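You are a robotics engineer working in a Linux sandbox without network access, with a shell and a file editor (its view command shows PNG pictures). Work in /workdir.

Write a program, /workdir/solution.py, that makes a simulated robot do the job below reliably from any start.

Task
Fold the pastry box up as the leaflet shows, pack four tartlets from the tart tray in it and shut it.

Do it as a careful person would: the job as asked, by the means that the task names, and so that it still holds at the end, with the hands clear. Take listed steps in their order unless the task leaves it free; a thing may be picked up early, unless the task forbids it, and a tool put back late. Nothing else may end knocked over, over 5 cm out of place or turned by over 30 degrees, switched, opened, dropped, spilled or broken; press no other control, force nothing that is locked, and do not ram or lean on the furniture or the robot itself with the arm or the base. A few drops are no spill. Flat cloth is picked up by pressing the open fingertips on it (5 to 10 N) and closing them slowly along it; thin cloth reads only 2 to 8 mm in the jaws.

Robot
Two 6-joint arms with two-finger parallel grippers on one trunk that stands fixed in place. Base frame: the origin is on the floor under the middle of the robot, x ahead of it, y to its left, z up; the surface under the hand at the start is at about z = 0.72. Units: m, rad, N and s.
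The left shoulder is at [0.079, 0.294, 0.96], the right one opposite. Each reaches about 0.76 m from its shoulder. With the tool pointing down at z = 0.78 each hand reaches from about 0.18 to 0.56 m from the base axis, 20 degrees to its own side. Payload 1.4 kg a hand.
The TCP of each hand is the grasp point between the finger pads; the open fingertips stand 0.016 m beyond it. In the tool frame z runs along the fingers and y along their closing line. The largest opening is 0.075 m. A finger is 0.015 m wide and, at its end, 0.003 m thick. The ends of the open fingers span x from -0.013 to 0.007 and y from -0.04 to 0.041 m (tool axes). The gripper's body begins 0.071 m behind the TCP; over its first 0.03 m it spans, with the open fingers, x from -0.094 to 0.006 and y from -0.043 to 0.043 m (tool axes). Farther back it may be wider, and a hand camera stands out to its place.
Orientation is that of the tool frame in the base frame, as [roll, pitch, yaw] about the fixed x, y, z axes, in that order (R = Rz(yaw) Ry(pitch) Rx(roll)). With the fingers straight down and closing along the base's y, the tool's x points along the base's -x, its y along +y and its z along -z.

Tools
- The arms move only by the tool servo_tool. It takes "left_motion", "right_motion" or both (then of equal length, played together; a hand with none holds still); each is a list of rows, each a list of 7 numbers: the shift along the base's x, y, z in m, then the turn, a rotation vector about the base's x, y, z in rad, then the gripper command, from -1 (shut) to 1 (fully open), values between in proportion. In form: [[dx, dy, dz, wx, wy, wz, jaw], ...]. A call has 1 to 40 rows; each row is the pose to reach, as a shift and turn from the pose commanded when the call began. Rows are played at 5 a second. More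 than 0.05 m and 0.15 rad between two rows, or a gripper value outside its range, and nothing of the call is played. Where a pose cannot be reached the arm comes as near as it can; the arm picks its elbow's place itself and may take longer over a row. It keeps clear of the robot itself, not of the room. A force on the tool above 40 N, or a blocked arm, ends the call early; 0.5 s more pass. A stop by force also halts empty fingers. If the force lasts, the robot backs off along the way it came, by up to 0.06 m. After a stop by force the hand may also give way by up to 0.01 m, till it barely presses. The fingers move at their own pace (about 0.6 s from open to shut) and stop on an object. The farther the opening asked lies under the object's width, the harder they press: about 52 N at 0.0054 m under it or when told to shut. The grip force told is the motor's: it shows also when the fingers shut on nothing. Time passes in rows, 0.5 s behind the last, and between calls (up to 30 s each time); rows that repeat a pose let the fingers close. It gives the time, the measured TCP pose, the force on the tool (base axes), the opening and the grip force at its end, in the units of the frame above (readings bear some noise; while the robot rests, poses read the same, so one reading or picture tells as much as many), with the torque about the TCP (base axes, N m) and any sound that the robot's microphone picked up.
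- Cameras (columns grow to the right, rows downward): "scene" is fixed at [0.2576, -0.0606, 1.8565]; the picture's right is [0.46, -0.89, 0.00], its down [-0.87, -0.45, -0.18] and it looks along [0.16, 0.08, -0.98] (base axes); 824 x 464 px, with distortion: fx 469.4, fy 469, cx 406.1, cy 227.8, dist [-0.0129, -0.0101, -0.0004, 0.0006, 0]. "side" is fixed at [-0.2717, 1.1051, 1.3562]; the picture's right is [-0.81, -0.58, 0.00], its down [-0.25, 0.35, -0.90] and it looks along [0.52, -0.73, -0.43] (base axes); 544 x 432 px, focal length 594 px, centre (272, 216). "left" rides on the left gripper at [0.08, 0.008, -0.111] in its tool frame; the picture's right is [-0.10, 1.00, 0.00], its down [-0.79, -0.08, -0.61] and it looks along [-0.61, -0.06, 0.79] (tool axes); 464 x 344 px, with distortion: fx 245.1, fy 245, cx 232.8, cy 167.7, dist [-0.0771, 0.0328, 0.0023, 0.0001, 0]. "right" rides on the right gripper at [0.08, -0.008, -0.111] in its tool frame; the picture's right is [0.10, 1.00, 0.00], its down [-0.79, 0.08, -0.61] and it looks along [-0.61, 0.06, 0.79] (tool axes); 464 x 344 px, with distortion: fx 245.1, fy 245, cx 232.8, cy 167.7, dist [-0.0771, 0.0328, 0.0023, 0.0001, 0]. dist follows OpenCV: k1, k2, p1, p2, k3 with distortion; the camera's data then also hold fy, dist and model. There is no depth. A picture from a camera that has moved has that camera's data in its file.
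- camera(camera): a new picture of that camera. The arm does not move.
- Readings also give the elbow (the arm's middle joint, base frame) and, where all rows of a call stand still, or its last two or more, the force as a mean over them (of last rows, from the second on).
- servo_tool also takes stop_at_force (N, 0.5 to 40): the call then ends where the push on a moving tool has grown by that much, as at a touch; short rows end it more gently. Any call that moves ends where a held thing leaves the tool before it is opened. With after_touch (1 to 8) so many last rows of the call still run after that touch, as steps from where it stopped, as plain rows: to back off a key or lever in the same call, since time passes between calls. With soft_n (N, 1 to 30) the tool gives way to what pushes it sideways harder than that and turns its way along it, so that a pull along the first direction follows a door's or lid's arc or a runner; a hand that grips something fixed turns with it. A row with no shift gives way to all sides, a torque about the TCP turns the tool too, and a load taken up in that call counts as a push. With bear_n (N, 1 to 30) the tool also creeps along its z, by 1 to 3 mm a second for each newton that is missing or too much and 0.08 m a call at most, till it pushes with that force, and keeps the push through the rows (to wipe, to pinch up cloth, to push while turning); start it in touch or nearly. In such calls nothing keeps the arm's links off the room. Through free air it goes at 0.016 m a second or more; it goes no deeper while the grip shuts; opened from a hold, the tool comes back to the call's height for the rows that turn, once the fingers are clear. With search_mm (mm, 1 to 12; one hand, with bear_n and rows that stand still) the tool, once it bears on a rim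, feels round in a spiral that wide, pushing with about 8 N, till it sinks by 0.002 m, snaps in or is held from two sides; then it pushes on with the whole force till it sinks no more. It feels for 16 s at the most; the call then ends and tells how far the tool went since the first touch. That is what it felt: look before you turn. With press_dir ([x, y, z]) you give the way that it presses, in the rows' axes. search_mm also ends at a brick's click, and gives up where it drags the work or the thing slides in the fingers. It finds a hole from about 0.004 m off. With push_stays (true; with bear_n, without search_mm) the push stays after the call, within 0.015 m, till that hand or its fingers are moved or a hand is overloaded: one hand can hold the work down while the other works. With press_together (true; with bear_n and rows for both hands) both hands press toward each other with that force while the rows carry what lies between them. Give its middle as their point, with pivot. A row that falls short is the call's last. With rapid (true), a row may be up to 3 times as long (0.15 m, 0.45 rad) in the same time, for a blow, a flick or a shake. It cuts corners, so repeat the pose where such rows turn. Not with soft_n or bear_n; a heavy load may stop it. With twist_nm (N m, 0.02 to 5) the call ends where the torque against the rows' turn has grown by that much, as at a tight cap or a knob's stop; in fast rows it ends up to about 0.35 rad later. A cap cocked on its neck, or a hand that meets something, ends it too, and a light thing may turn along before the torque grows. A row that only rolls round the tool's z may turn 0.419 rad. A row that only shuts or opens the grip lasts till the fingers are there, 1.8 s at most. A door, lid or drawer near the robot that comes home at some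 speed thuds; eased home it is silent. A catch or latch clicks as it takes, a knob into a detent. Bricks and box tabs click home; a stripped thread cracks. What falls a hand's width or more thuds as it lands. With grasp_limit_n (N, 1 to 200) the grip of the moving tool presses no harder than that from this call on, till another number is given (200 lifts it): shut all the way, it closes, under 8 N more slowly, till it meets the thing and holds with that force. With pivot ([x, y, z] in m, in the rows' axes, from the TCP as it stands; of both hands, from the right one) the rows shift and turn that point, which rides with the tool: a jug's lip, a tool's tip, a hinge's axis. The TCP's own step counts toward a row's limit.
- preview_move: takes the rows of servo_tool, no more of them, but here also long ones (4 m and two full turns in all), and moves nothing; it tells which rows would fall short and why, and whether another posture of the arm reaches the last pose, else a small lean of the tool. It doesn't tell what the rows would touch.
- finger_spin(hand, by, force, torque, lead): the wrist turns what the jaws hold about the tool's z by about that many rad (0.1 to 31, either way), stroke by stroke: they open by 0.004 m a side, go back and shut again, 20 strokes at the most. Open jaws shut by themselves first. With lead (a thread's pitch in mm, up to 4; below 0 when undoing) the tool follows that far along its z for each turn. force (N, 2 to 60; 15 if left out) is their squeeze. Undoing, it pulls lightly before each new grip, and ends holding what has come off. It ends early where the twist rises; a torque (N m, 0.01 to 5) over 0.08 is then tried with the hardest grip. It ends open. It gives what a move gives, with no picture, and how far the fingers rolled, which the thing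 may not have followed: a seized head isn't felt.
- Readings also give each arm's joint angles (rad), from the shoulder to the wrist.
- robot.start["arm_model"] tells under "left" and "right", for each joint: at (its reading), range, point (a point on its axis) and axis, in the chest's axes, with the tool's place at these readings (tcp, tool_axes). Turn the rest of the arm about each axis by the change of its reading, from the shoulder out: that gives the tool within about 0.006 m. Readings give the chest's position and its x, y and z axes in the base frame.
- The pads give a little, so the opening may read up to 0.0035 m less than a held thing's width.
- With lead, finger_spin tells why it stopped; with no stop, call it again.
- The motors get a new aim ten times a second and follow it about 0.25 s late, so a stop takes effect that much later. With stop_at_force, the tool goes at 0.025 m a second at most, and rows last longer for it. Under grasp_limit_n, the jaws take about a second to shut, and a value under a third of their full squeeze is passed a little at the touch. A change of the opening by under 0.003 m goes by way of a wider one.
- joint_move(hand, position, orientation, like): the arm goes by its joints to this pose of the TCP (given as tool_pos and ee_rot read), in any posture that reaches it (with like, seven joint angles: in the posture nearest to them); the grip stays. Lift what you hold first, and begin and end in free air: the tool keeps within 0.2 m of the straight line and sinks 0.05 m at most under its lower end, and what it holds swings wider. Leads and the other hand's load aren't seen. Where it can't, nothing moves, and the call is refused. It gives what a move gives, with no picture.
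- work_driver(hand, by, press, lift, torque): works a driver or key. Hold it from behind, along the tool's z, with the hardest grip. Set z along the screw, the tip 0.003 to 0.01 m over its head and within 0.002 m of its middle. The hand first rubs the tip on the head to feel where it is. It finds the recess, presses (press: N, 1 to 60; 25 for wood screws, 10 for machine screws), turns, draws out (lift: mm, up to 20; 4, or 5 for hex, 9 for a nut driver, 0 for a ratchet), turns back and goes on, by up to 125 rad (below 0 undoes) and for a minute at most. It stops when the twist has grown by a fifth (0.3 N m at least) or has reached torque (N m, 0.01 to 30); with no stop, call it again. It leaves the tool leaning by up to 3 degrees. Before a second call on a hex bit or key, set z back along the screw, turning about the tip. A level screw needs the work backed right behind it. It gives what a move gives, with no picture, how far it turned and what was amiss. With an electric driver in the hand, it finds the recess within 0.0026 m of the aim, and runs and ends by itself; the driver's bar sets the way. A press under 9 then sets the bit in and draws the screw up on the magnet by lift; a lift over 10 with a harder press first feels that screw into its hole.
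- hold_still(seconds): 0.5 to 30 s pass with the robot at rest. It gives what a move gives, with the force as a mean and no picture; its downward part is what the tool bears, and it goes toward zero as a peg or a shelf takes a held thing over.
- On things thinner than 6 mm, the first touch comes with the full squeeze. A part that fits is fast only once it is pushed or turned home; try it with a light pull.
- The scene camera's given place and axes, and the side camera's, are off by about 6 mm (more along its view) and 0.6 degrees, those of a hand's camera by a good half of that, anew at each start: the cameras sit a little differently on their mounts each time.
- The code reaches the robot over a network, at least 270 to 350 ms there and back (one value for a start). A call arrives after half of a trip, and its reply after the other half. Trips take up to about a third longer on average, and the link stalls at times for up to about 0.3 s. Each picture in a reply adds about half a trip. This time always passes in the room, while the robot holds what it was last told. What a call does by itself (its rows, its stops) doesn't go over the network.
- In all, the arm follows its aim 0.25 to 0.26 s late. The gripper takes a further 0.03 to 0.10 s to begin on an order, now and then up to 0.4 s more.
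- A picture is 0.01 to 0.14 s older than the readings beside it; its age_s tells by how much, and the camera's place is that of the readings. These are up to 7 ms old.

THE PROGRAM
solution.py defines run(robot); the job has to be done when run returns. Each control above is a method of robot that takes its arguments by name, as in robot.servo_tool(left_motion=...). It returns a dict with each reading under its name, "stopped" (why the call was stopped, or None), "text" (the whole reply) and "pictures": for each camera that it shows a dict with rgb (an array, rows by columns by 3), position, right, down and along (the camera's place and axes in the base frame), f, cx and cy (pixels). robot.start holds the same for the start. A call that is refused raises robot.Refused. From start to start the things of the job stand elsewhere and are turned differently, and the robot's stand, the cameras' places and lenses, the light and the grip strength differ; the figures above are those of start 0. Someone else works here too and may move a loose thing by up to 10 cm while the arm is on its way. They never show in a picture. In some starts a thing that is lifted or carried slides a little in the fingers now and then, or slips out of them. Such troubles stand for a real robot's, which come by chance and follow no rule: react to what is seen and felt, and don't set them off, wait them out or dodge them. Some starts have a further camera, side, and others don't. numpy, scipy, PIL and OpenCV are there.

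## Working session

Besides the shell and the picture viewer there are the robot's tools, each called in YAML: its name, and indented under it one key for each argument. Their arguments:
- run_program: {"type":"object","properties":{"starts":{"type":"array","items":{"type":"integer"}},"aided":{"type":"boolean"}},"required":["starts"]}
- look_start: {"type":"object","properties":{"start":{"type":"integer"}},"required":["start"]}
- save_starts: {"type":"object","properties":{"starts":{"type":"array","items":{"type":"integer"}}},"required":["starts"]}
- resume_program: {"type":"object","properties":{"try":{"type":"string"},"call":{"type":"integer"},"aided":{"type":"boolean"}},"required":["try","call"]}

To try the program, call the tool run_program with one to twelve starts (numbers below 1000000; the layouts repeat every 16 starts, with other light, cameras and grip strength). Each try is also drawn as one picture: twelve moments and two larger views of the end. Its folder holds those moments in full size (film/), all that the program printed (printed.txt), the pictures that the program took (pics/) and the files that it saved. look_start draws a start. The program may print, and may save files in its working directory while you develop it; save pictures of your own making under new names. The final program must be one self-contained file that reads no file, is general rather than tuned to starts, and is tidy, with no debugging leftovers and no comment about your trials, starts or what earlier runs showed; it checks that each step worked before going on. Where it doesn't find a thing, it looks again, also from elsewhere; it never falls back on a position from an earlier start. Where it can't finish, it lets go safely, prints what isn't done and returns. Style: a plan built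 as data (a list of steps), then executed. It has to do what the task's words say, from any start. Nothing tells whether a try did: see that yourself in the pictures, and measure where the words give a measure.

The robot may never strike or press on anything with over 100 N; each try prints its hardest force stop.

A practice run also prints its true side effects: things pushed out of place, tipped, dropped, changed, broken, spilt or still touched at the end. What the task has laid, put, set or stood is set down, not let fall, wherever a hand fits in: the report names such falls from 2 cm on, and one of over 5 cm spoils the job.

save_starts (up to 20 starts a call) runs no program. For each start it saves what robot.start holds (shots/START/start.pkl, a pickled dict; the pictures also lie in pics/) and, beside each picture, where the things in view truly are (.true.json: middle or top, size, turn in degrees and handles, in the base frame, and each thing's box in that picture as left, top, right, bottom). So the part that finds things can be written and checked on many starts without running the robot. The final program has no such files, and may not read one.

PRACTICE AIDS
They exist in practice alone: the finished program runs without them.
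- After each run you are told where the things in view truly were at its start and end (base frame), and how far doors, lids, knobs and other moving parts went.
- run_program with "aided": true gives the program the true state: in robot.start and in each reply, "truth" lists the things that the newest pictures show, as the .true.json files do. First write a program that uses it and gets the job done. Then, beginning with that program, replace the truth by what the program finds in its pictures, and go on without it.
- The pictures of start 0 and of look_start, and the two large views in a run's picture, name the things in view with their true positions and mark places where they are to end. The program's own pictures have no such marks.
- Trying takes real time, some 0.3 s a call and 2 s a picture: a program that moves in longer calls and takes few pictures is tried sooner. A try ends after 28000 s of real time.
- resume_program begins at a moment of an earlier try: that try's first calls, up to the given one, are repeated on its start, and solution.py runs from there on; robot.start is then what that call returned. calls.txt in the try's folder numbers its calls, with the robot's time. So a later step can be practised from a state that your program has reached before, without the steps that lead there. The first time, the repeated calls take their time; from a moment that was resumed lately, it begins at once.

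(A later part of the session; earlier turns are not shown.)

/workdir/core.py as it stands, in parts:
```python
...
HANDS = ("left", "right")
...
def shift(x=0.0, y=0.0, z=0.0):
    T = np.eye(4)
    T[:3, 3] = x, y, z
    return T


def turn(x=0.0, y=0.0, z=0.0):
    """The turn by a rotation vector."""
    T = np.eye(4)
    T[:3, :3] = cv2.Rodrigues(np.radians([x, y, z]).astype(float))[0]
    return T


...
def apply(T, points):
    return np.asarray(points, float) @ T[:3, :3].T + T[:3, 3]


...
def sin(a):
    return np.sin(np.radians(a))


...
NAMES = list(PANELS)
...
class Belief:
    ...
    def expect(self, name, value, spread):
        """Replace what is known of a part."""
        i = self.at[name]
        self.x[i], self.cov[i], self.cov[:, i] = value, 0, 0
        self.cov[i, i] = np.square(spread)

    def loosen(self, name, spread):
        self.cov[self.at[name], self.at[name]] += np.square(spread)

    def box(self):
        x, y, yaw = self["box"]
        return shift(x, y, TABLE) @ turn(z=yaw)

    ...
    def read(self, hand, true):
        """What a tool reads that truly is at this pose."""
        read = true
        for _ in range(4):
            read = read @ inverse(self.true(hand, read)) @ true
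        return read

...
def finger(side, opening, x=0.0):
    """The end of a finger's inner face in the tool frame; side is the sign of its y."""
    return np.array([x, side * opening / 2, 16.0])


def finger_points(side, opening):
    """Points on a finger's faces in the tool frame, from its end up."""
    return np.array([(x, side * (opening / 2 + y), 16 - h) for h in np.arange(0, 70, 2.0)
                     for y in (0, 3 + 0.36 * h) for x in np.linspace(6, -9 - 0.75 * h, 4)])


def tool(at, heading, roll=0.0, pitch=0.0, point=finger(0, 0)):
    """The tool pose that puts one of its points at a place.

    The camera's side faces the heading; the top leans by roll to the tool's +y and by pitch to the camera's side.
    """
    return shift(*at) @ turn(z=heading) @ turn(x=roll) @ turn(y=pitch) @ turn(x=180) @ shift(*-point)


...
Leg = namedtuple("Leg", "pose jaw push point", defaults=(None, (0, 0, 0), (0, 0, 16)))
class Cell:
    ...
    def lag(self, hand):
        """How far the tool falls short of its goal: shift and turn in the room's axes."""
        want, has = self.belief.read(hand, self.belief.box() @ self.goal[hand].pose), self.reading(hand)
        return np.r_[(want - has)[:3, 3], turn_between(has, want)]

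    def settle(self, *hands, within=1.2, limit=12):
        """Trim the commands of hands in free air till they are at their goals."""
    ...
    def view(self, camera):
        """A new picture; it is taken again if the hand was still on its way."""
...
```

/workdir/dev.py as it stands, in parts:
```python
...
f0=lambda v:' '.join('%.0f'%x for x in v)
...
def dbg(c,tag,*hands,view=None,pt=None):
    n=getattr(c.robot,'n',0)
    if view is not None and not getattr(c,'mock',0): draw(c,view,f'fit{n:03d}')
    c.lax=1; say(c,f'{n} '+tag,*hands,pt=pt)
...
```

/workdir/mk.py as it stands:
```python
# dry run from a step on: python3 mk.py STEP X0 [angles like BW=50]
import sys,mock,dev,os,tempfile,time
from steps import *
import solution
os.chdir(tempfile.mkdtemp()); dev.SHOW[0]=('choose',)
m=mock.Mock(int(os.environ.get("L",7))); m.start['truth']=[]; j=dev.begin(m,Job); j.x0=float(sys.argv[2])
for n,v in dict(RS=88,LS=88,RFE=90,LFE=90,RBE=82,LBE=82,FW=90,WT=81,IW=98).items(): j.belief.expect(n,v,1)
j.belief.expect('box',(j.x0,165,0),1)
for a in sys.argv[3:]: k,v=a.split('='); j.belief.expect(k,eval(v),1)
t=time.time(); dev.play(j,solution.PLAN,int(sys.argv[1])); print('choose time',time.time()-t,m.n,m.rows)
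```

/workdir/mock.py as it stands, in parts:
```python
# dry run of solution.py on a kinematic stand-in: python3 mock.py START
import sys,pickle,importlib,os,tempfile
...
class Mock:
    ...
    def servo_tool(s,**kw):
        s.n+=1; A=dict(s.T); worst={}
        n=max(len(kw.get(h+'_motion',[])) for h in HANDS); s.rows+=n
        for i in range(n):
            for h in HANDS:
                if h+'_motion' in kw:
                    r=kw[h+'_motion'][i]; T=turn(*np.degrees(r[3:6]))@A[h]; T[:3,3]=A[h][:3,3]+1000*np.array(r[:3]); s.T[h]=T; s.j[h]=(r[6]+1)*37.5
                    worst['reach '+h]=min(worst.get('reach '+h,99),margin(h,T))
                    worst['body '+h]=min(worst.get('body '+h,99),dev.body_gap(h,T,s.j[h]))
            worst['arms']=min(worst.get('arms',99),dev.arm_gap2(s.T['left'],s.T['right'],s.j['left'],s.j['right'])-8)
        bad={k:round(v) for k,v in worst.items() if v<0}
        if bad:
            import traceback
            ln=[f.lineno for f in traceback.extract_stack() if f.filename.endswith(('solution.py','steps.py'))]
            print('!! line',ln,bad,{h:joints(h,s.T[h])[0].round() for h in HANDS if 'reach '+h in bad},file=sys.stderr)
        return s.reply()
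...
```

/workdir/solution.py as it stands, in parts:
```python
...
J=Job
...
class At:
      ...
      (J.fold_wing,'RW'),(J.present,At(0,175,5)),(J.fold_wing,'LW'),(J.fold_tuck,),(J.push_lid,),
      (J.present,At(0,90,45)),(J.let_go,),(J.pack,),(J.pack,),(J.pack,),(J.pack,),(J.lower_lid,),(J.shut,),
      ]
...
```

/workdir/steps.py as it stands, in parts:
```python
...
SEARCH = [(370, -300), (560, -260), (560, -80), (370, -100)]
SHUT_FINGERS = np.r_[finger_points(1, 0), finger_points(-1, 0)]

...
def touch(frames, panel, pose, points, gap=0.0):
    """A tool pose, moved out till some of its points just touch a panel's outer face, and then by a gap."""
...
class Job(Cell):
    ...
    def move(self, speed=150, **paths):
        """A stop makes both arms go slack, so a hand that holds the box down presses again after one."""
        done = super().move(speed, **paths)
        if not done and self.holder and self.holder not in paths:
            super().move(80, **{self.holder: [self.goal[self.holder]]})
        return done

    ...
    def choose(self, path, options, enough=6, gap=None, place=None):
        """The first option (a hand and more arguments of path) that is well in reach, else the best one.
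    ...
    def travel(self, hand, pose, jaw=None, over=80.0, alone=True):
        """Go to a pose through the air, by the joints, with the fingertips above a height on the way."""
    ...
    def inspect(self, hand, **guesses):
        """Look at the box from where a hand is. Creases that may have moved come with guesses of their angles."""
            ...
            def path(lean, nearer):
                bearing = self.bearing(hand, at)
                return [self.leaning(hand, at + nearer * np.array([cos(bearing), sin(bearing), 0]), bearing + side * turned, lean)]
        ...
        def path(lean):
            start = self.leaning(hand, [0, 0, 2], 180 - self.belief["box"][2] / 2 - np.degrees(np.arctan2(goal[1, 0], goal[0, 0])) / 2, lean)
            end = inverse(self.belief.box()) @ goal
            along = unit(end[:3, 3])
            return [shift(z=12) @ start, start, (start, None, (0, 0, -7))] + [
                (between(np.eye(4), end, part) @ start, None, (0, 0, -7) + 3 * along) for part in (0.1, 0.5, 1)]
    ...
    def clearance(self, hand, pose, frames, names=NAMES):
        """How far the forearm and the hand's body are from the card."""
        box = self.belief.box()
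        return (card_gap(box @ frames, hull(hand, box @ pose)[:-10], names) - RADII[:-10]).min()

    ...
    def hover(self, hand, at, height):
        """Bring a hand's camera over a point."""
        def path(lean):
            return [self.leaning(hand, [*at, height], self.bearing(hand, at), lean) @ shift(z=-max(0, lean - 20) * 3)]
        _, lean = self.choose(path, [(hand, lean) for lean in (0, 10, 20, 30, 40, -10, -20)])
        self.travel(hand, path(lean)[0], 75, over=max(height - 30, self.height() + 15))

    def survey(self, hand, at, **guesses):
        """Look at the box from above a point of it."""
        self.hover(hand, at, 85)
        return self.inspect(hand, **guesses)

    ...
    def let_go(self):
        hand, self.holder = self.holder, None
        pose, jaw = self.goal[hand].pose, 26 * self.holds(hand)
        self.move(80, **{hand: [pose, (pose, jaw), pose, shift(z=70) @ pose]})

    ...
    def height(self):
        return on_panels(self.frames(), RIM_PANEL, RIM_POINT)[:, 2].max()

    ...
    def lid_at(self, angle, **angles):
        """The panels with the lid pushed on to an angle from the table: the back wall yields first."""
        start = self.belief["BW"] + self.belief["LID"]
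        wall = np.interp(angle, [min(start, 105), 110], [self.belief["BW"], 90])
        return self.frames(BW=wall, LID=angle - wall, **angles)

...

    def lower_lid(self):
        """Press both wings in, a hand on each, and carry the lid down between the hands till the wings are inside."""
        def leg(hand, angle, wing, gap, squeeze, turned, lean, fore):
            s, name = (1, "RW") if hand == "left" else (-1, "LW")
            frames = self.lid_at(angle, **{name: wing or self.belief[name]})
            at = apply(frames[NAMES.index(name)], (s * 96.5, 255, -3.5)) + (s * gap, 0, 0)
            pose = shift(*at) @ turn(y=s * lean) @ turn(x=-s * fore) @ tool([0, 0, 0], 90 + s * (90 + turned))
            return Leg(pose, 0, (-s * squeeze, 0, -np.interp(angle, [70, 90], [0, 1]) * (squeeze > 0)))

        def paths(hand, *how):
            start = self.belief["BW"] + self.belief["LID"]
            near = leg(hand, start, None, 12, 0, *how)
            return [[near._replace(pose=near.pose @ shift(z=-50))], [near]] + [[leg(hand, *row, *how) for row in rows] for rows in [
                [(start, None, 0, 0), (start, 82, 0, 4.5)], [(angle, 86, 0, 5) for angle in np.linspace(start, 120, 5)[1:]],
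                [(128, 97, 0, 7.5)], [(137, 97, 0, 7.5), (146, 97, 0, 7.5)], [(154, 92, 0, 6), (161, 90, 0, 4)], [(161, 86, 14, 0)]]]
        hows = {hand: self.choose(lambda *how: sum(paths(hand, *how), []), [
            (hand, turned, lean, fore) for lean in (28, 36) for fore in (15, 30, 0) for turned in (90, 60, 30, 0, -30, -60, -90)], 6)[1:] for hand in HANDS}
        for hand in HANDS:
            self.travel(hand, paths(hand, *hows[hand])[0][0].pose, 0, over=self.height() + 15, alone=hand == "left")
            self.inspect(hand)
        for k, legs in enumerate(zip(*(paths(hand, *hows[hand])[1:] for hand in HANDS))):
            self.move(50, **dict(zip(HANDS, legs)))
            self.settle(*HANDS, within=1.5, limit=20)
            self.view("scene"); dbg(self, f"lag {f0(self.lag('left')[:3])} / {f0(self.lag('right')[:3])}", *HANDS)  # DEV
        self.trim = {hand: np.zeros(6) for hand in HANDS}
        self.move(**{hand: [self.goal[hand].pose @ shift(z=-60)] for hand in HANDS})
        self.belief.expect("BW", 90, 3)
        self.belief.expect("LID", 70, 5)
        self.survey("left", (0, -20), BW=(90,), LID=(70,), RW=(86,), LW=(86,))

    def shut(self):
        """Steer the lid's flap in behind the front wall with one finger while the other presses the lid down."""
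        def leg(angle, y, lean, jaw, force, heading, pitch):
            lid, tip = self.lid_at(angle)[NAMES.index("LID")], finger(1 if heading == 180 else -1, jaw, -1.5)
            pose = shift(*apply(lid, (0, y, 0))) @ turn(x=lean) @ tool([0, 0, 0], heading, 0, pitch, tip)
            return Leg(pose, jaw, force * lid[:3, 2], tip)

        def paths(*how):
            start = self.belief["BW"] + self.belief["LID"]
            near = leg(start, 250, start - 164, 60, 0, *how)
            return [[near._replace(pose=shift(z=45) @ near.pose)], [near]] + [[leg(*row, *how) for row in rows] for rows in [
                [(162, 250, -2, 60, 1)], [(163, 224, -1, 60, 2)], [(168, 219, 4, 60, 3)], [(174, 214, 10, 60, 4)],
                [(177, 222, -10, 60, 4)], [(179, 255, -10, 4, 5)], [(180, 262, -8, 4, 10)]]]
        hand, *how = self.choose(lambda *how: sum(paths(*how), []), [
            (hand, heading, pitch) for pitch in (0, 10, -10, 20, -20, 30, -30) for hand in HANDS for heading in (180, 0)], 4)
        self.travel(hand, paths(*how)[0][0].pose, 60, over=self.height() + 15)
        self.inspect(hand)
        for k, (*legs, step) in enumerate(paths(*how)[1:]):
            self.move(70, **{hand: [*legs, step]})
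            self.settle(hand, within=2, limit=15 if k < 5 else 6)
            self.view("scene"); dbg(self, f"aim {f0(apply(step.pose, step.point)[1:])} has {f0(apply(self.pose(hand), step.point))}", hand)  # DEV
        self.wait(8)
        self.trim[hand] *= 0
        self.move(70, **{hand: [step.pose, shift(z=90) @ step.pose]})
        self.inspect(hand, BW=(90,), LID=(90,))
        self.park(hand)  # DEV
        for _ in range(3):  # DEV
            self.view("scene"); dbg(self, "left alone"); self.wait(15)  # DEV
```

```bash
cd /workdir && cp steps.py old/steps_v7.py && python3 - <<'E'
s=open('steps.py').read()
a=s.index("    def lower_lid(self):"); b=s.index("    def shut(self):")
s=s[:a]+'''    def lower_lid(self):
        """Press both wings in, a hand on each, and carry the lid down between the hands till the wings are inside."""
        def leg(hand, angle, wing, gap, squeeze, turned, fore):
            s, name = (1, "RW") if hand == "left" else (-1, "LW")
            lean, point = FLANKS[turned]
            frames = self.lid_at(angle, **{name: wing or self.belief[name]})
            at = apply(frames[NAMES.index(name)], (s * 105, 250, 0)) + (s * gap, 0, 0)
            pose = shift(*at) @ turn(x=-s * fore) @ turn(y=s * lean) @ tool([0, 0, 0], 90 + s * 90 + turned, point=np.array(point))
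            return Leg(pose, 0, (-s * squeeze, 0, 0), point)

        def paths(hand, *how):
            start = self.belief["BW"] + self.belief["LID"]
            near = leg(hand, start, None, 14, 0, *how)
            return [[near._replace(pose=shift(z=60) @ near.pose)], [near]] + [[leg(hand, *row, *how) for row in rows] for rows in [
                [(start, None, 0, 0), (start, 70, 0, 2.5)], [(start, 85, 0, 4.5)],
                [(angle, 88, 0, 5) for angle in np.linspace(start, 120, 5)[1:]],
                [(126, 95, 0, 6.5)], [(135, 95, 0, 6.5), (144, 95, 0, 6.5)], [(155, 92, 0, 6)], [(155, 86, 14, 0)]]]

        def gap(hand, *how):
            return self.clearance(hand, paths(hand, *how)[2][-1].pose, self.frames())
        hows = {hand: self.choose(lambda *how: sum(paths(hand, *how), []), [
            (hand, turned, fore) for turned in FLANKS for fore in (0, 10, 20, 30)], 5, gap)[1:] for hand in HANDS}
        for hand in HANDS:
            self.travel(hand, paths(hand, *hows[hand])[0][0].pose, 0, over=self.height() + 15, alone=hand == "left")
            self.inspect(hand)
        for k, legs in enumerate(zip(*(paths(hand, *hows[hand])[1:] for hand in HANDS))):
            self.move(50, **dict(zip(HANDS, legs)))
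            self.settle(*HANDS, within=1.5, limit=20)
            for camera in ("scene", *HANDS): self.view(camera)  # DEV
            dbg(self, f"lag {f0(self.lag('left')[:3])} / {f0(self.lag('right')[:3])}", *HANDS)  # DEV
        self.trim = {hand: np.zeros(6) for hand in HANDS}
        self.move(**{hand: [shift(z=60) @ self.goal[hand].pose] for hand in HANDS})
        self.belief.expect("BW", 90, 3)
        self.belief.expect("LID", 65, 5)
        self.survey("left", (0, -20), BW=(90,), LID=(65,), RW=(86,), LW=(86,))

'''+s[b:]
s=s.replace('''SHUT_FINGERS = ''','''FLANKS = {  # the flat faces of the shut fingers, by their turn from the camera's side: their slope and a point on them
    0: (3, (6, 0, -8)), 180: (39, (-27, 0, -8)), 90: (22, (-10, 11.6, -8)), -90: (22, (-10, -11.6, -8))}
SHUT_FINGERS = ''')
s=s.replace('''for lean in (0, 10, 20, 30, 40, -10, -20)])
''','''for lean in (0, 10, 20, 30, 40, -10, -20)],
                              gap=lambda _, lean: self.clearance(hand, path(lean)[0], self.frames()) - 10)
''')
open('steps.py','w').write(s)
E
python3 - <<'E'
import sys; sys.path.insert(0,'/workdir')
from steps import *
for t,(l,p) in FLANKS.items():
    T=turn(y=l)@tool([0,0,0],180+t,point=np.array(p)); P=apply(T,SHUT_FINGERS); print(t,P[:,0].min().round(1),P[:,0].max().round(1))
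E
for b in "390,90,42" "390,90,30" "390,140,45" "415,90,45" "390,140,15"; do echo $b; python3 mk.py 36 385 BW=45 LID=16 RW=57 LW=55 TUCK=89 "box=($b)" 2>&1 | head -4; done
```

```text
0 -1.3 68.2
180 -1.1 53.3
90 -1.0 52.7
-90 -1.0 52.7
390,90,42
choose left 0 0 slack 10
choose right -90 30 slack 3
choose left 0 slack 13
choose left 180 0 slack 17
390,90,30
choose left 0 10 slack 14
choose right -90 10 slack 6
choose left 0 slack 12
choose left 180 0 slack 16
390,140,45
choose left 0 0 slack 17
choose right -90 30 slack 3
choose left 0 slack 12
choose left 180 0 slack 26
415,90,45
choose left 0 10 slack 17
choose right -90 0 slack 8
choose left 0 slack 13
choose left 180 0 slack 7
390,140,15
!! line [750, 135, 61] {'reach right': -1} {'right': array([ 76.,  49.,  52.,  40.,  84., -25.])}
!! line [754, 61] {'arms': -6} {}
!! line [754, 61] {'arms': -6} {}
!! line [754, 61] {'arms': -6} {}
```

```bash
cd /workdir && grep -n "FLANKS" steps.py | head && ls runs/084_start7/state_*
```

```text
12:FLANKS = {  # the flat faces of the shut fingers, by their turn from the camera's side: their slope and a point on them
731:            lean, point = FLANKS[turned]
748:            (hand, turned, fore) for turned in FLANKS for fore in (0, 10, 20, 30)], 5, gap)[1:] for hand in HANDS}
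runs/084_start7/state_0341.pkl
runs/084_start7/state_0349.pkl
runs/084_start7/state_0351.pkl
runs/084_start7/state_0370.pkl
runs/084_start7/state_0387.pkl
runs/084_start7/state_0409.pkl
runs/084_start7/state_0430.pkl
runs/084_start7/state_0473.pkl
runs/084_start7/state_0523.pkl
```

resume_program:
  try: "084_start7"
  call: 485
  aided: true

```text
start 7: the program ran to its end; ended at 1213 s after 49 calls; force stops 0; side effects: none; picture: runs/085_start7/film.png
truly, at the start (base frame, m): pastry box middle [0.352, -0.018, 0.721], turned -15.0 degrees; tartlet middle [0.374, -0.299, 0.733], turned 121.0 degrees; pastry box inside top [0.352, -0.016, 0.723], turned -15.0 degrees; tartlet middle [0.521, -0.337, 0.733], turned 75.0 degrees; tartlet middle [0.299, -0.287, 0.733], turned 144.0 degrees; tartlet middle [0.446, -0.326, 0.733], turned 98.0 degrees; pastry box left side middle [0.255, 0.008, 0.721], turned to 0.0 degrees (shut 90.0, open 0.0); pastry box left front ear middle [0.227, -0.094, 0.721], turned to 0.0 degrees (shut 90.0, open 0.0); tart tray middle [0.41, -0.312, 0.724], turned 75.0 degrees; pastry box front wall middle [0.324, -0.12, 0.721], turned to -0.0 degrees (shut 90.0, open 0.0); hopper lid middle [0.36, -0.507, 0.736], turned -90.0 degrees; pastry box wall top middle [0.318, -0.141, 0.721], turned to 0.0 degrees (shut 90.0, open 0.0); pastry box inner wall middle [0.313, -0.161, 0.721], turned to 0.0 degrees (shut 90.0, open 0.0); pastry box left back ear middle [0.283, 0.109, 0.721], turned to 0.0 degrees (shut 90.0, open 0.0); pastry box back wall middle [0.379, 0.084, 0.721], turned to -0.0 degrees (shut 90.0, open 0.0); pastry box right side middle [0.448, -0.044, 0.721], turned to 0.0 degrees (shut 90.0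, open 0.0)
truly, at the end (base frame, m): pastry box middle [0.45, 0.196, 0.721], turned 43.0 degrees; tartlet middle [0.448, 0.245, 0.732], turned 131.0 degrees; pastry box inside top [0.449, 0.197, 0.723], turned 43.0 degrees; tartlet middle [0.493, 0.19, 0.732], turned 129.0 degrees; tartlet middle [0.398, 0.2, 0.732], turned 149.0 degrees; tartlet middle [0.445, 0.149, 0.732], turned -128.0 degrees; pump valve middle [0.27, -0.607, 0.73], turned -90.0 degrees; hopper lid middle [0.36, -0.507, 0.736], turned -90.0 degrees; seal ring middle [0.345, -0.607, 0.724], turned -90.0 degrees; dishcloth middle [0.315, 0.652, 0.725]; pump barrel middle [0.43, -0.607, 0.755], turned -90.0 degrees; seal ring middle [0.345, -0.682, 0.724], turned -90.0 degrees; pastry box right lid wing middle [0.449, 0.33, 0.828], turned to -5.7 degrees (shut 90.0, open 0.0); pastry box lid middle [0.383, 0.268, 0.825], turned to 61.4 degrees (shut 90.0, open 0.0); pastry box lid flap middle [0.404, 0.246, 0.902], turned to 89.4 degrees (shut 90.0, open 0.0); piston middle [0.505, -0.607, 0.769], turned -90.0 degrees
truly, parts that move: pastry box left side turns from 90 (shut) to 0 (open) degrees: 0 at the start, 0 to 89.2 on the way, 88.5 at the end; pastry box left front ear turns from 90 (shut) to 0 (open) degrees: 0 at the start, 0 to 90 on the way, 89.4 at the end; pastry box front wall turns from 90 (shut) to 0 (open) degrees: -0 at the start, -0 to 90.7 on the way, 89.2 at the end; pastry box wall top turns from 90 (shut) to 0 (open) degrees: 0 at the start, 0 to 84.5 on the way, 83.4 at the end; pastry box inner wall turns from 90 (shut) to 0 (open) degrees: 0 at the start, 0 to 96.4 on the way, 95.4 at the end; pastry box left back ear turns from 90 (shut) to 0 (open) degrees: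 0 at the start, 0 to 90.1 on the way, 85.8 at the end; pastry box back wall turns from 90 (shut) to 0 (open) degrees: -0 at the start, -0 to 90.7 on the way, 57.3 at the end; pastry box right side turns from 90 (shut) to 0 (open) degrees: 0 at the start, 0 to 89.2 on the way, 88.5 at the end
```

```bash
cd /workdir && sed -n 427,434p runs/084_start7/calls.txt | cut -c1-100; rm -f runs/085_start7/state_*
```

```text
427 997.4 s servo_tool
428 1000.4 s servo_tool
429 1000.8 s camera
430 1002.5 s hold_still
431 1008.2 s servo_tool
432 1011.6 s servo_tool
433 1011.9 s camera
434 1018.1 s servo_tool
```

resume_program:
  try: "084_start7"
  call: 430
  aided: true

```text
start 7: the program ran to its end; ended at 1199 s after 110 calls; force stops 0; side effects: none; picture: runs/086_start7/film.png
truly, at the start (base frame, m): pastry box middle [0.352, -0.018, 0.721], turned -15.0 degrees; tartlet middle [0.374, -0.299, 0.733], turned 121.0 degrees; pastry box inside top [0.352, -0.016, 0.723], turned -15.0 degrees; tartlet middle [0.521, -0.337, 0.733], turned 75.0 degrees; tartlet middle [0.299, -0.287, 0.733], turned 144.0 degrees; tartlet middle [0.446, -0.326, 0.733], turned 98.0 degrees; pastry box left side middle [0.255, 0.008, 0.721], turned to 0.0 degrees (shut 90.0, open 0.0); pastry box left front ear middle [0.227, -0.094, 0.721], turned to 0.0 degrees (shut 90.0, open 0.0); tart tray middle [0.41, -0.312, 0.724], turned 75.0 degrees; pastry box front wall middle [0.324, -0.12, 0.721], turned to -0.0 degrees (shut 90.0, open 0.0); hopper lid middle [0.36, -0.507, 0.736], turned -90.0 degrees; pastry box wall top middle [0.318, -0.141, 0.721], turned to 0.0 degrees (shut 90.0, open 0.0); pastry box inner wall middle [0.313, -0.161, 0.721], turned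 to 0.0 degrees (shut 90.0, open 0.0); pastry box left back ear middle [0.283, 0.109, 0.721], turned to 0.0 degrees (shut 90.0, open 0.0); pastry box back wall middle [0.379, 0.084, 0.721], turned to -0.0 degrees (shut 90.0, open 0.0); pastry box right side middle [0.448, -0.044, 0.721], turned to 0.0 degrees (shut 90.0, open 0.0)
truly, at the end (base frame, m): pastry box middle [0.412, 0.035, 0.721], turned 34.0 degrees; tartlet middle [0.423, 0.088, 0.732], turned 122.0 degrees; pastry box inside top [0.411, 0.037, 0.723], turned 34.0 degrees; tartlet middle [0.457, 0.03, 0.732], turned 121.0 degrees; tartlet middle [0.364, 0.05, 0.732], turned 135.0 degrees; tartlet middle [0.4, -0.007, 0.732], turned -138.0 degrees; pump valve middle [0.27, -0.607, 0.73], turned -90.0 degrees; hopper lid middle [0.36, -0.507, 0.736], turned -90.0 degrees; seal ring middle [0.345, -0.607, 0.724], turned -90.0 degrees; dishcloth middle [0.315, 0.652, 0.725]; pump barrel middle [0.43, -0.607, 0.755], turned -90.0 degrees; seal ring middle [0.345, -0.682, 0.724], turned -90.0 degrees; piston middle [0.505, -0.607, 0.769], turned -90.0 degrees; tart tray middle [0.41, -0.312, 0.724], turned 75.0 degrees; piston middle [0.505, -0.682, 0.769], turned -90.0 degrees; cocoa bowl middle [0.332, 0.84, 0.747], turned -90.0 degrees
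truly, parts that move: pastry box left side turns from 90 (shut) to 0 (open) degrees: 0 at the start, 0 to 88.6 on the way, 88.3 at the end; pastry box left front ear turns from 90 (shut) to 0 (open) degrees: 0 at the start, 0 to 90 on the way, 89.4 at the end; pastry box front wall turns from 90 (shut) to 0 (open) degrees: -0 at the start, -0 to 90.7 on the way, 89.2 at the end; pastry box wall top turns from 90 (shut) to 0 (open) degrees: 0 at the start, 0 to 84.5 on the way, 84.1 at the end; pastry box inner wall turns from 90 (shut) to 0 (open) degrees: 0 at the start, 0 to 96.4 on the way, 94.7 at the end; pastry box left back ear turns from 90 (shut) to 0 (open) degrees: 0 at the start, 0 to 90.1 on the way, 81.9 at the end; pastry box back wall turns from 90 (shut) to 0 (open) degrees: -0 at the start, -0.1 to 90.7 on the way, 20 at the end; pastry box right side turns from 90 (shut) to 0 (open) degrees: 0 at the start, 0 to 92.2 on the way, 88.3 at the end
```

```bash
cd /workdir; sed -E 's/ +/ /g; s/ (RFE|LFE|FW|WT|IW|RBE|LBE)-?[0-9]+//g; s/ w0.0 g[0-9]+//g' runs/086*/all.txt | head -24 | cut -c1-200; cat > trip.py <<'E'
# trip.py RUN first count [step]: scene + hand pictures in rows
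import cv2,numpy as np,glob,sys
d=glob.glob(f'runs/{int(sys.argv[1]):03d}_*')[0]
fs=sorted(glob.glob(d+'/pics/*.png'))
tri=[fs[i:i+3] for i in range(len(fs)-2) if 'scene' in fs[i] and 'left' in fs[i+1] and 'right' in fs[i+2]]
rows=[]
for k in map(int,sys.argv[2:]):
    s,l,r=(cv2.imread(f) for f in tri[k]); g=lambda i:(255*np.clip(i/np.percentile(i,99.5),0,1)**0.75).astype(np.uint8)
    rows.append(np.hstack([cv2.resize(g(s[70:290,170:450]),(438,344),interpolation=cv2.INTER_CUBIC),g(l),g(r)]))
cv2.imwrite('v/a.png',np.vstack(rows)); print(len(tri))
E
python3 trip.py 86 0 1 2 3
```

```text
resumed 084_start7/state_0430.pkl 0.0005
choose left 0 0 slack 17
choose right 90 0 slack -2
433 see 0.97 d1.1 | box 1 1 1 y-0 t0 RS89 BW45 LID16 RW57 LW55 TUCK89 
435 see 0.85 d0.8 | box -4 4 1 y-0 t0 RS89 LS88 BW45 LID16 RW57 LW55 TUCK89 
440 lag 0 -0 -0 / -0 -0 0 | l 112.1 155.0 125.3 F 0 0 1 w0.2 g34 | r -109.3 165.1 122.1 F 0 -0 1 | box -4 4 1 y-0 t0 RS89 LS88 BW45 LID16 RW57 LW55 TUCK89 
447 lag 1 -0 -1 / -2 -1 -0 | l 92.0 152.3 127.1 F 1 -1 -3 w0.2 g33 | r -87.4 161.0 124.4 F 1 1 1 | box -3 4 2 y-1 t1 RS88 LS88 BW45 LID16 RW70 LW67 TUCK89 
452 lag 0 1 -1 / -1 -0 -0 | l 84.5 149.5 128.3 F 3 1 -1 w0.2 g34 | r -81.2 159.2 125.3 F -1 1 1 | box -2 4 2 y-1 t1 RS88 LS88 BW46 LID15 RW83 LW79 TUCK89 
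459 lag -1 -0 2 / -1 -0 1 | l 84.5 -1.6 107.9 F 3 -1 1 w0.2 g34 | r -80.2 8.3 106.1 F -4 1 2 | box -8 -69 1 y-6 t0 RS88 LS88 BW73 LID31 RW67 LW80 TUCK89 
466 lag 0 -6 1 / 1 1 -1 | l 84.1 -6.4 99.1 F 9 3 5 w0.2 g33 | r -78.3 -0.9 98.2 F -12 -1 7 | box -5 -72 1 y-5 t0 RS88 LS88 BW71 LID37 RW68 LW82 TUCK89 
473 lag -20 4 1 / -2 -8 -13 | l 92.0 -49.8 64.3 F 13 -4 6 w0.2 g33 | r -70.5 -19.0 75.8 F -9 1 7 | box 1 -70 1 y-15 t0 RS92 LS88 BW60 LID65 LW80 TUCK89 
480 lag -19 3 -1 / -1 -13 -34 | l 93.5 -55.5 43.0 F 11 -3 7 w0.2 g33 | r -69.6 -21.8 73.0 F -14 1 17 | box 3 -70 1 y-15 t0 RS91 LS88 BW61 LID64 LW80 TUCK89 
487 lag -0 -8 6 / -14 -20 -30 | l 105.2 -33.8 35.6 F 4 1 -5 w0.2 g33 | r -72.5 -25.7 68.9 F -6 -1 16 | box 6 -67 2 y-14 t0 RS88 LS88 BW64 LID63 RW76 LW80 TUCK88 
choose left 0 slack 13
 no truth for RW
491 see 0.94 d0.5 RW 86~15 | box -2 0 1 y-0 t0 RS88 LS88 BW49 LID35 LW57 TUCK88 
== step 36 lower_lid [] call 492 t1085 | box -2 0 1 y-0 t0 RS88 LS88 BW49 LID35 LW57 TUCK88 
choose left 180 10 slack -7
494 see 0.91 d0.9 | box -1 2 1 y-0 t0 RS88 LS88 BW49 LID35 LW57 TUCK88 
499 aim 125 155 has 3 127 167 | l 1.2 121.0 196.7 F -1 0 4 w59.4 | box -1 2 1 y-0 t0 RS88 LS88 LID88 RW58 LW57 TUCK95 
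503 aim -33 79 has 0 -34 79 | l -1.1 -63.5 79.8 F 1 -4 -0 w60.0 | box -6 16 1 y-1 t0 RS88 LS88 BW21 LID63 LW46 
506 aim -9 69 has 1 -9 68 | l -0.7 -39.1 68.5 F 1 -0 -1 w60.0 | box -6 16 1 y-1 t0 RS88 LS88 BW21 LID63 LW46 
509 aim -7 60 has 0 -7 60 | l -1.1 -37.0 57.2 F 0 -3 1 w60.0 | box -6 16 1 y-1 t0 RS88 LS88 BW21 LID63 LW46 TUCK90 
514 aim -3 49 has 1 -7 52 | l -0.4 -36.3 46.7 F 1 -5 4 w60.1 | box -6 16 1 y-1 t0 RS88 LS88 BW21 LID63 LW46 TUCK90 
8
```

View /workdir/v/a.png

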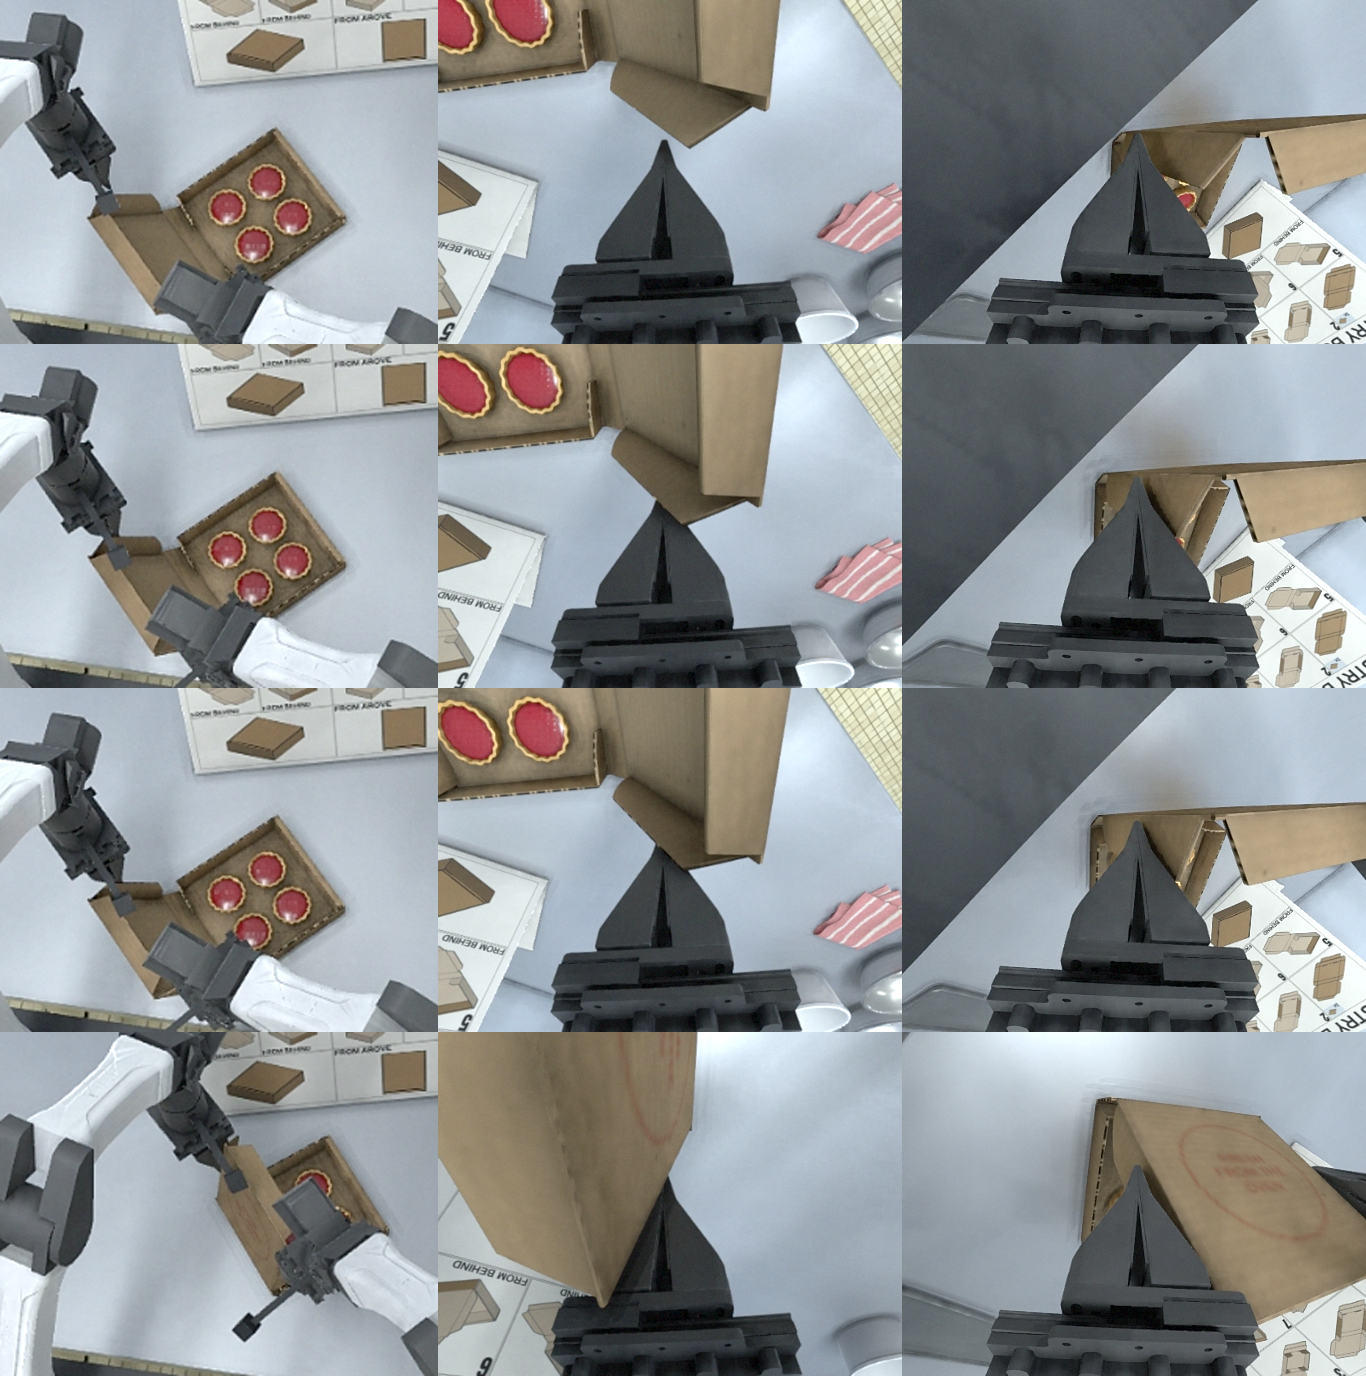

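```bash
cd /workdir && python3 - <<'E'
s=open('steps.py').read()
a=s.index("    def lower_lid(self):"); b=s.index("    def shut(self):")
s=s[:a]+'''    def on_lid(self, angle, reach, x, lean, squeeze=0.0, gap=0.0):
        """The open left hand with one finger behind the lid, and the other one beside the right wing at x."""
        frames, edge = self.lid_at(angle), finger(-1, 72, 6)
        lid = frames[NAMES.index("LID")]
        pose = shift(*apply(lid, (x - 72 * sin(32), 123.5 + reach, 0))) @ turn(x=-lean) @ tool([0, 0, 0], 212, point=finger(1, 72, 6))
        pose = touch(frames, "LID", pose, finger_points(1, 72), gap)
        return Leg(pose, 72, np.clip((angle - 60) / 60, 0, 1) * lid[:3, 2] - (squeeze, 0, 0), edge)

    def tip_lid(self):
        """Push the lid past upright with the left hand, which stays on it, while the right one holds the box."""
        def path(lean):
            start = self.belief["BW"] + self.belief["LID"]
            behind = self.on_lid(start, 138, 102, lean + 15, gap=12)
            return [behind._replace(pose=behind.pose @ shift(z=-50)), behind] + [
                self.on_lid(angle, np.interp(angle, [95, 124], [136, 80]), 102, lean + np.interp(angle, [75, 115], [15, 0]))
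                for angle in np.linspace(start, 124, 8)]
        _, lean = self.choose(path, [("left", lean) for lean in (5, 12, 0, 20)], 4)
        self.travel("left", *path(lean)[0][:2], over=self.height() + 15)
        self.inspect("left")
        self.move(70, left=path(lean)[1:])
        self.settle("left", within=2)
        self.view("scene"); dbg(self, "tipped", *HANDS)  # DEV
        self.let_go()
        self.holder = "left"

    def lower_lid(self):
        """Press both wings in, a hand on each, and take the lid down till the wings are inside."""
        def right(angle, x, squeeze, turned, fore):
            lean, point = FLANKS[turned]
            at = apply(self.lid_at(angle, LW=90)[NAMES.index("LW")], (-105, 246, 0))
            pose = shift(-x, *at[1:]) @ turn(x=fore) @ turn(y=-lean) @ tool([0, 0, 0], turned, point=np.array(point))
            return Leg(pose, 0, (squeeze, 0, 0), point)

        def left(angle, x, squeeze):
            return self.on_lid(angle, np.interp(angle, [124, 160], [78, 70]), x, np.interp(angle, [124, 155], [5, 0]), squeeze)
        rows = [[(124, 102, 0)], [(124, 94, 0), (124, 85, 3), (125, 77, 5.5)], [(127, 75, 7)], [(135, 75, 7), (144, 75, 7)], [(153, 76, 6)], [(153, 92, 0)]]
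        _, *how = self.choose(lambda *how: [right(*row, *how) for row in sum(rows, [])], [
            ("right", turned, fore) for fore in (0, 10, 20, -10) for turned in FLANKS], 4)
        self.travel("right", shift(-8, 0, 50) @ right(*rows[0][0], *how).pose, 0, over=self.height() + 15)
        self.belief.expect("BW", 90, 2)
        self.belief.loosen("box", [8, 8, 3])
        self.inspect("right", LID=(34,))
        self.inspect("left")
        for part in rows:
            self.move(50, left=[left(*row) for row in part], right=[right(*row, *how) for row in part])
            self.settle(*HANDS, within=1.5, limit=20)
            for camera in ("scene", *HANDS): self.view(camera)  # DEV
            dbg(self, f"lag {f0(self.lag('left')[:3])} / {f0(self.lag('right')[:3])}", *HANDS)  # DEV
        self.holder, self.trim["right"] = None, np.zeros(6)
        self.move(70, left=[left(162, 92, 0)] * 2, right=[shift(-10, 0, 60) @ self.goal["right"].pose])
        self.settle("left", within=2)
        self.view("scene"); dbg(self, "lowered", "left")  # DEV
        self.move(left=[shift(z=70) @ self.goal["left"].pose])
        self.survey("left", (0, -20), BW=(90,), LID=(70,), RW=(86,), LW=(86,))

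'''+s[b:]
open('steps.py','w').write(s)
s=open('solution.py').read()
s=s.replace("(J.lower_lid,),(J.shut,),","(J.hold_front,At(5,110,30)),(J.tip_lid,),(J.lower_lid,),(J.shut,),")
open('solution.py','w').write(s)
E
for b in "At(5,110,30)" "At(5,110,45)" "At(5,110,15)" "At(5,60,30)" "At(30,110,30)" "At(5,160,30)" "At(30,60,15)"; do echo $b; sed -i -E "s/\(J.hold_front,At\([-0-9,]+\)\),\(J.tip_lid/(J.hold_front,$b),(J.tip_lid/" solution.py; python3 mk.py 36 385 BW=45 LID=16 RW=57 LW=55 TUCK=89 "box=(390,90,42)" 2>&1 | cut -c1-110 | head -8; done
```

```text
At(5,110,30)
!! line [765, 135, 61] {'reach right': -7} {'right': array([ 65.,  22., 102.,  35.,  77., -57.])}
choose right 0 -15 1 slack 10
choose left 12 slack 4
choose right -90 0 slack 14
choose left 40 slack 14
choose left 180 0 slack 21
choose time 4.514843702316284 59 282
At(5,110,45)
!! line [765, 135, 61] {'reach right': -5} {'right': array([ 54.,  10., 123.,   5.,  84.,   7.])}
!! line [771, 61] {'arms': -2} {}
choose right -25 -15 1 slack 14
choose left 12 slack 8
choose right 180 0 slack 17
choose left 30 slack 11
choose left 180 0 slack 22
choose time 4.6725685596466064 59 268
At(5,110,15)
!! line [765, 135, 61] {'reach right': -2} {'right': array([ 69.,  31.,  87.,  45.,  72., -38.])}
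choose right 0 -15 1 slack 10
choose left 20 slack 12
choose right -90 0 slack 14
choose left 40 slack 11
choose left 180 0 slack 23
choose time 4.675179719924927 59 271
At(5,60,30)
!! line [771, 61] {'arms': 0} {}
!! line [772, 61] {'arms': -2} {}
!! line [772, 61] {'arms': -2} {}
!! line [772, 61] {'arms': -2} {}
!! line [771, 61] {'arms': -6} {}
!! line [772, 61] {'arms': -4} {}
!! line [772, 61] {'arms': -4} {}
!! line [772, 61] {'arms': -4} {}
At(30,110,30)
!! line [765, 135, 61] {'reach right': -6} {'right': array([ 59.,  16., 115.,  11.,  72.,  23.])}
!! line [771, 61] {'arms': 0} {}
choose right -25 -15 1 slack 15
choose left 12 slack 6
choose right 180 0 slack 7
choose left 40 slack 14
choose left 180 0 slack 11
choose time 4.8937718868255615 59 271
At(5,160,30)
!! line [765, 135, 61] {'reach right': -8, 'arms': -1} {'right': array([ 68.,  32.,  87.,  41.,  77., -54.])}
choose right -25 -15 1 slack 6
choose left 12 slack 5
choose right -90 0 slack 15
choose left 40 slack 14
choose left 180 0 slack 28
choose time 4.8473780155181885 59 276
At(30,60,15)
!! line [779, 61] {'reach left': -4} {'left': array([-23.,  59.,  37.,  81.,  90., -70.])}
!! line [780, 249, 245, 135, 61] {'reach left': -7} {'left': array([-36.,  10., 127.,   1.,  90.,   0.])}
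choose right 0 -15 1 slack 10
choose left 20 slack 13
choose right -90 0 slack 25
choose left 40 slack 13
choose left 180 10 slack 11
choose time 4.879778146743774 59 279
```

```bash
cd /workdir && sed -i -E "s/\(J.hold_front,At\([-0-9,]+\)\),\(J.tip_lid/(J.hold_front,At(5,110,27)),(J.tip_lid/" solution.py; python3 mk.py 36 385 BW=45 LID=16 RW=57 LW=55 TUCK=89 "box=(390,90,42)" 2>&1 | cut -c1-110 | head -8
```

```text
!! line [765, 135, 61] {'reach right': -7} {'right': array([ 66.,  24.,  99.,  37.,  76., -53.])}
choose right 0 -15 1 slack 10
choose left 20 slack 15
choose right -90 0 slack 14
choose left 40 slack 14
choose left 180 0 slack 21
choose time 4.490241289138794 59 281
```

resume_program:
  try: "084_start7"
  call: 430
  aided: true

```text
start 7: the program ran to its end; ended at 1228 s after 128 calls; force stops 0; side effects: none; picture: runs/087_start7/film.png
truly, at the start (base frame, m): pastry box middle [0.352, -0.018, 0.721], turned -15.0 degrees; tartlet middle [0.374, -0.299, 0.733], turned 121.0 degrees; pastry box inside top [0.352, -0.016, 0.723], turned -15.0 degrees; tartlet middle [0.521, -0.337, 0.733], turned 75.0 degrees; tartlet middle [0.299, -0.287, 0.733], turned 144.0 degrees; tartlet middle [0.446, -0.326, 0.733], turned 98.0 degrees; pastry box left side middle [0.255, 0.008, 0.721], turned to 0.0 degrees (shut 90.0, open 0.0); pastry box left front ear middle [0.227, -0.094, 0.721], turned to 0.0 degrees (shut 90.0, open 0.0); tart tray middle [0.41, -0.312, 0.724], turned 75.0 degrees; pastry box front wall middle [0.324, -0.12, 0.721], turned to -0.0 degrees (shut 90.0, open 0.0); hopper lid middle [0.36, -0.507, 0.736], turned -90.0 degrees; pastry box wall top middle [0.318, -0.141, 0.721], turned to 0.0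 degrees (shut 90.0, open 0.0); pastry box inner wall middle [0.313, -0.161, 0.721], turned to 0.0 degrees (shut 90.0, open 0.0); pastry box left back ear middle [0.283, 0.109, 0.721], turned to 0.0 degrees (shut 90.0, open 0.0); pastry box back wall middle [0.379, 0.084, 0.721], turned to -0.0 degrees (shut 90.0, open 0.0); pastry box right side middle [0.448, -0.044, 0.721], turned to 0.0 degrees (shut 90.0, open 0.0)
truly, at the end (base frame, m): pastry box middle [0.384, 0.041, 0.721], turned -8.0 degrees; tartlet middle [0.421, 0.075, 0.732], turned 83.0 degrees; pastry box inside top [0.384, 0.043, 0.723], turned -8.0 degrees; tartlet middle [0.41, 0.009, 0.732], turned 82.0 degrees; tartlet middle [0.355, 0.081, 0.732], turned 97.0 degrees; tartlet middle [0.346, 0.017, 0.732], turned -178.0 degrees; pump valve middle [0.27, -0.607, 0.73], turned -90.0 degrees; hopper lid middle [0.36, -0.507, 0.736], turned -90.0 degrees; seal ring middle [0.345, -0.607, 0.724], turned -90.0 degrees; dishcloth middle [0.315, 0.652, 0.725]; pump barrel middle [0.43, -0.607, 0.755], turned -90.0 degrees; seal ring middle [0.345, -0.682, 0.724], turned -90.0 degrees; piston middle [0.505, -0.607, 0.769], turned -90.0 degrees; tart tray middle [0.41, -0.312, 0.724], turned 75.0 degrees; pastry box lid flap middle [0.405, 0.196, 0.892], turned to 89.6 degrees (shut 90.0, open 0.0); pastry box left lid wing middle [0.318, 0.187, 0.816], turned to 57.2 degrees (shut 90.0, open 0.0)
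truly, parts that move: pastry box left side turns from 90 (shut) to 0 (open) degrees: 0 at the start, 0 to 88.5 on the way, 88.4 at the end; pastry box left front ear turns from 90 (shut) to 0 (open) degrees: 0 at the start, 0 to 89.4 on the way, 89.4 at the end; pastry box front wall turns from 90 (shut) to 0 (open) degrees: -0 at the start, -0 to 90.7 on the way, 89.2 at the end; pastry box wall top turns from 90 (shut) to 0 (open) degrees: 0 at the start, 0 to 84.9 on the way, 84.4 at the end; pastry box inner wall turns from 90 (shut) to 0 (open) degrees: 0 at the start, 0 to 96.1 on the way, 94.4 at the end; pastry box left back ear turns from 90 (shut) to 0 (open) degrees: 0 at the start, 0 to 111.6 on the way, 82.1 at the end; pastry box back wall turns from 90 (shut) to 0 (open) degrees: -0 at the start, -0 to 90.7 on the way, 16.4 at the end; pastry box right side turns from 90 (shut) to 0 (open) degrees: 0 at the start, 0 to 88.6 on the way, 88.5 at the end
```

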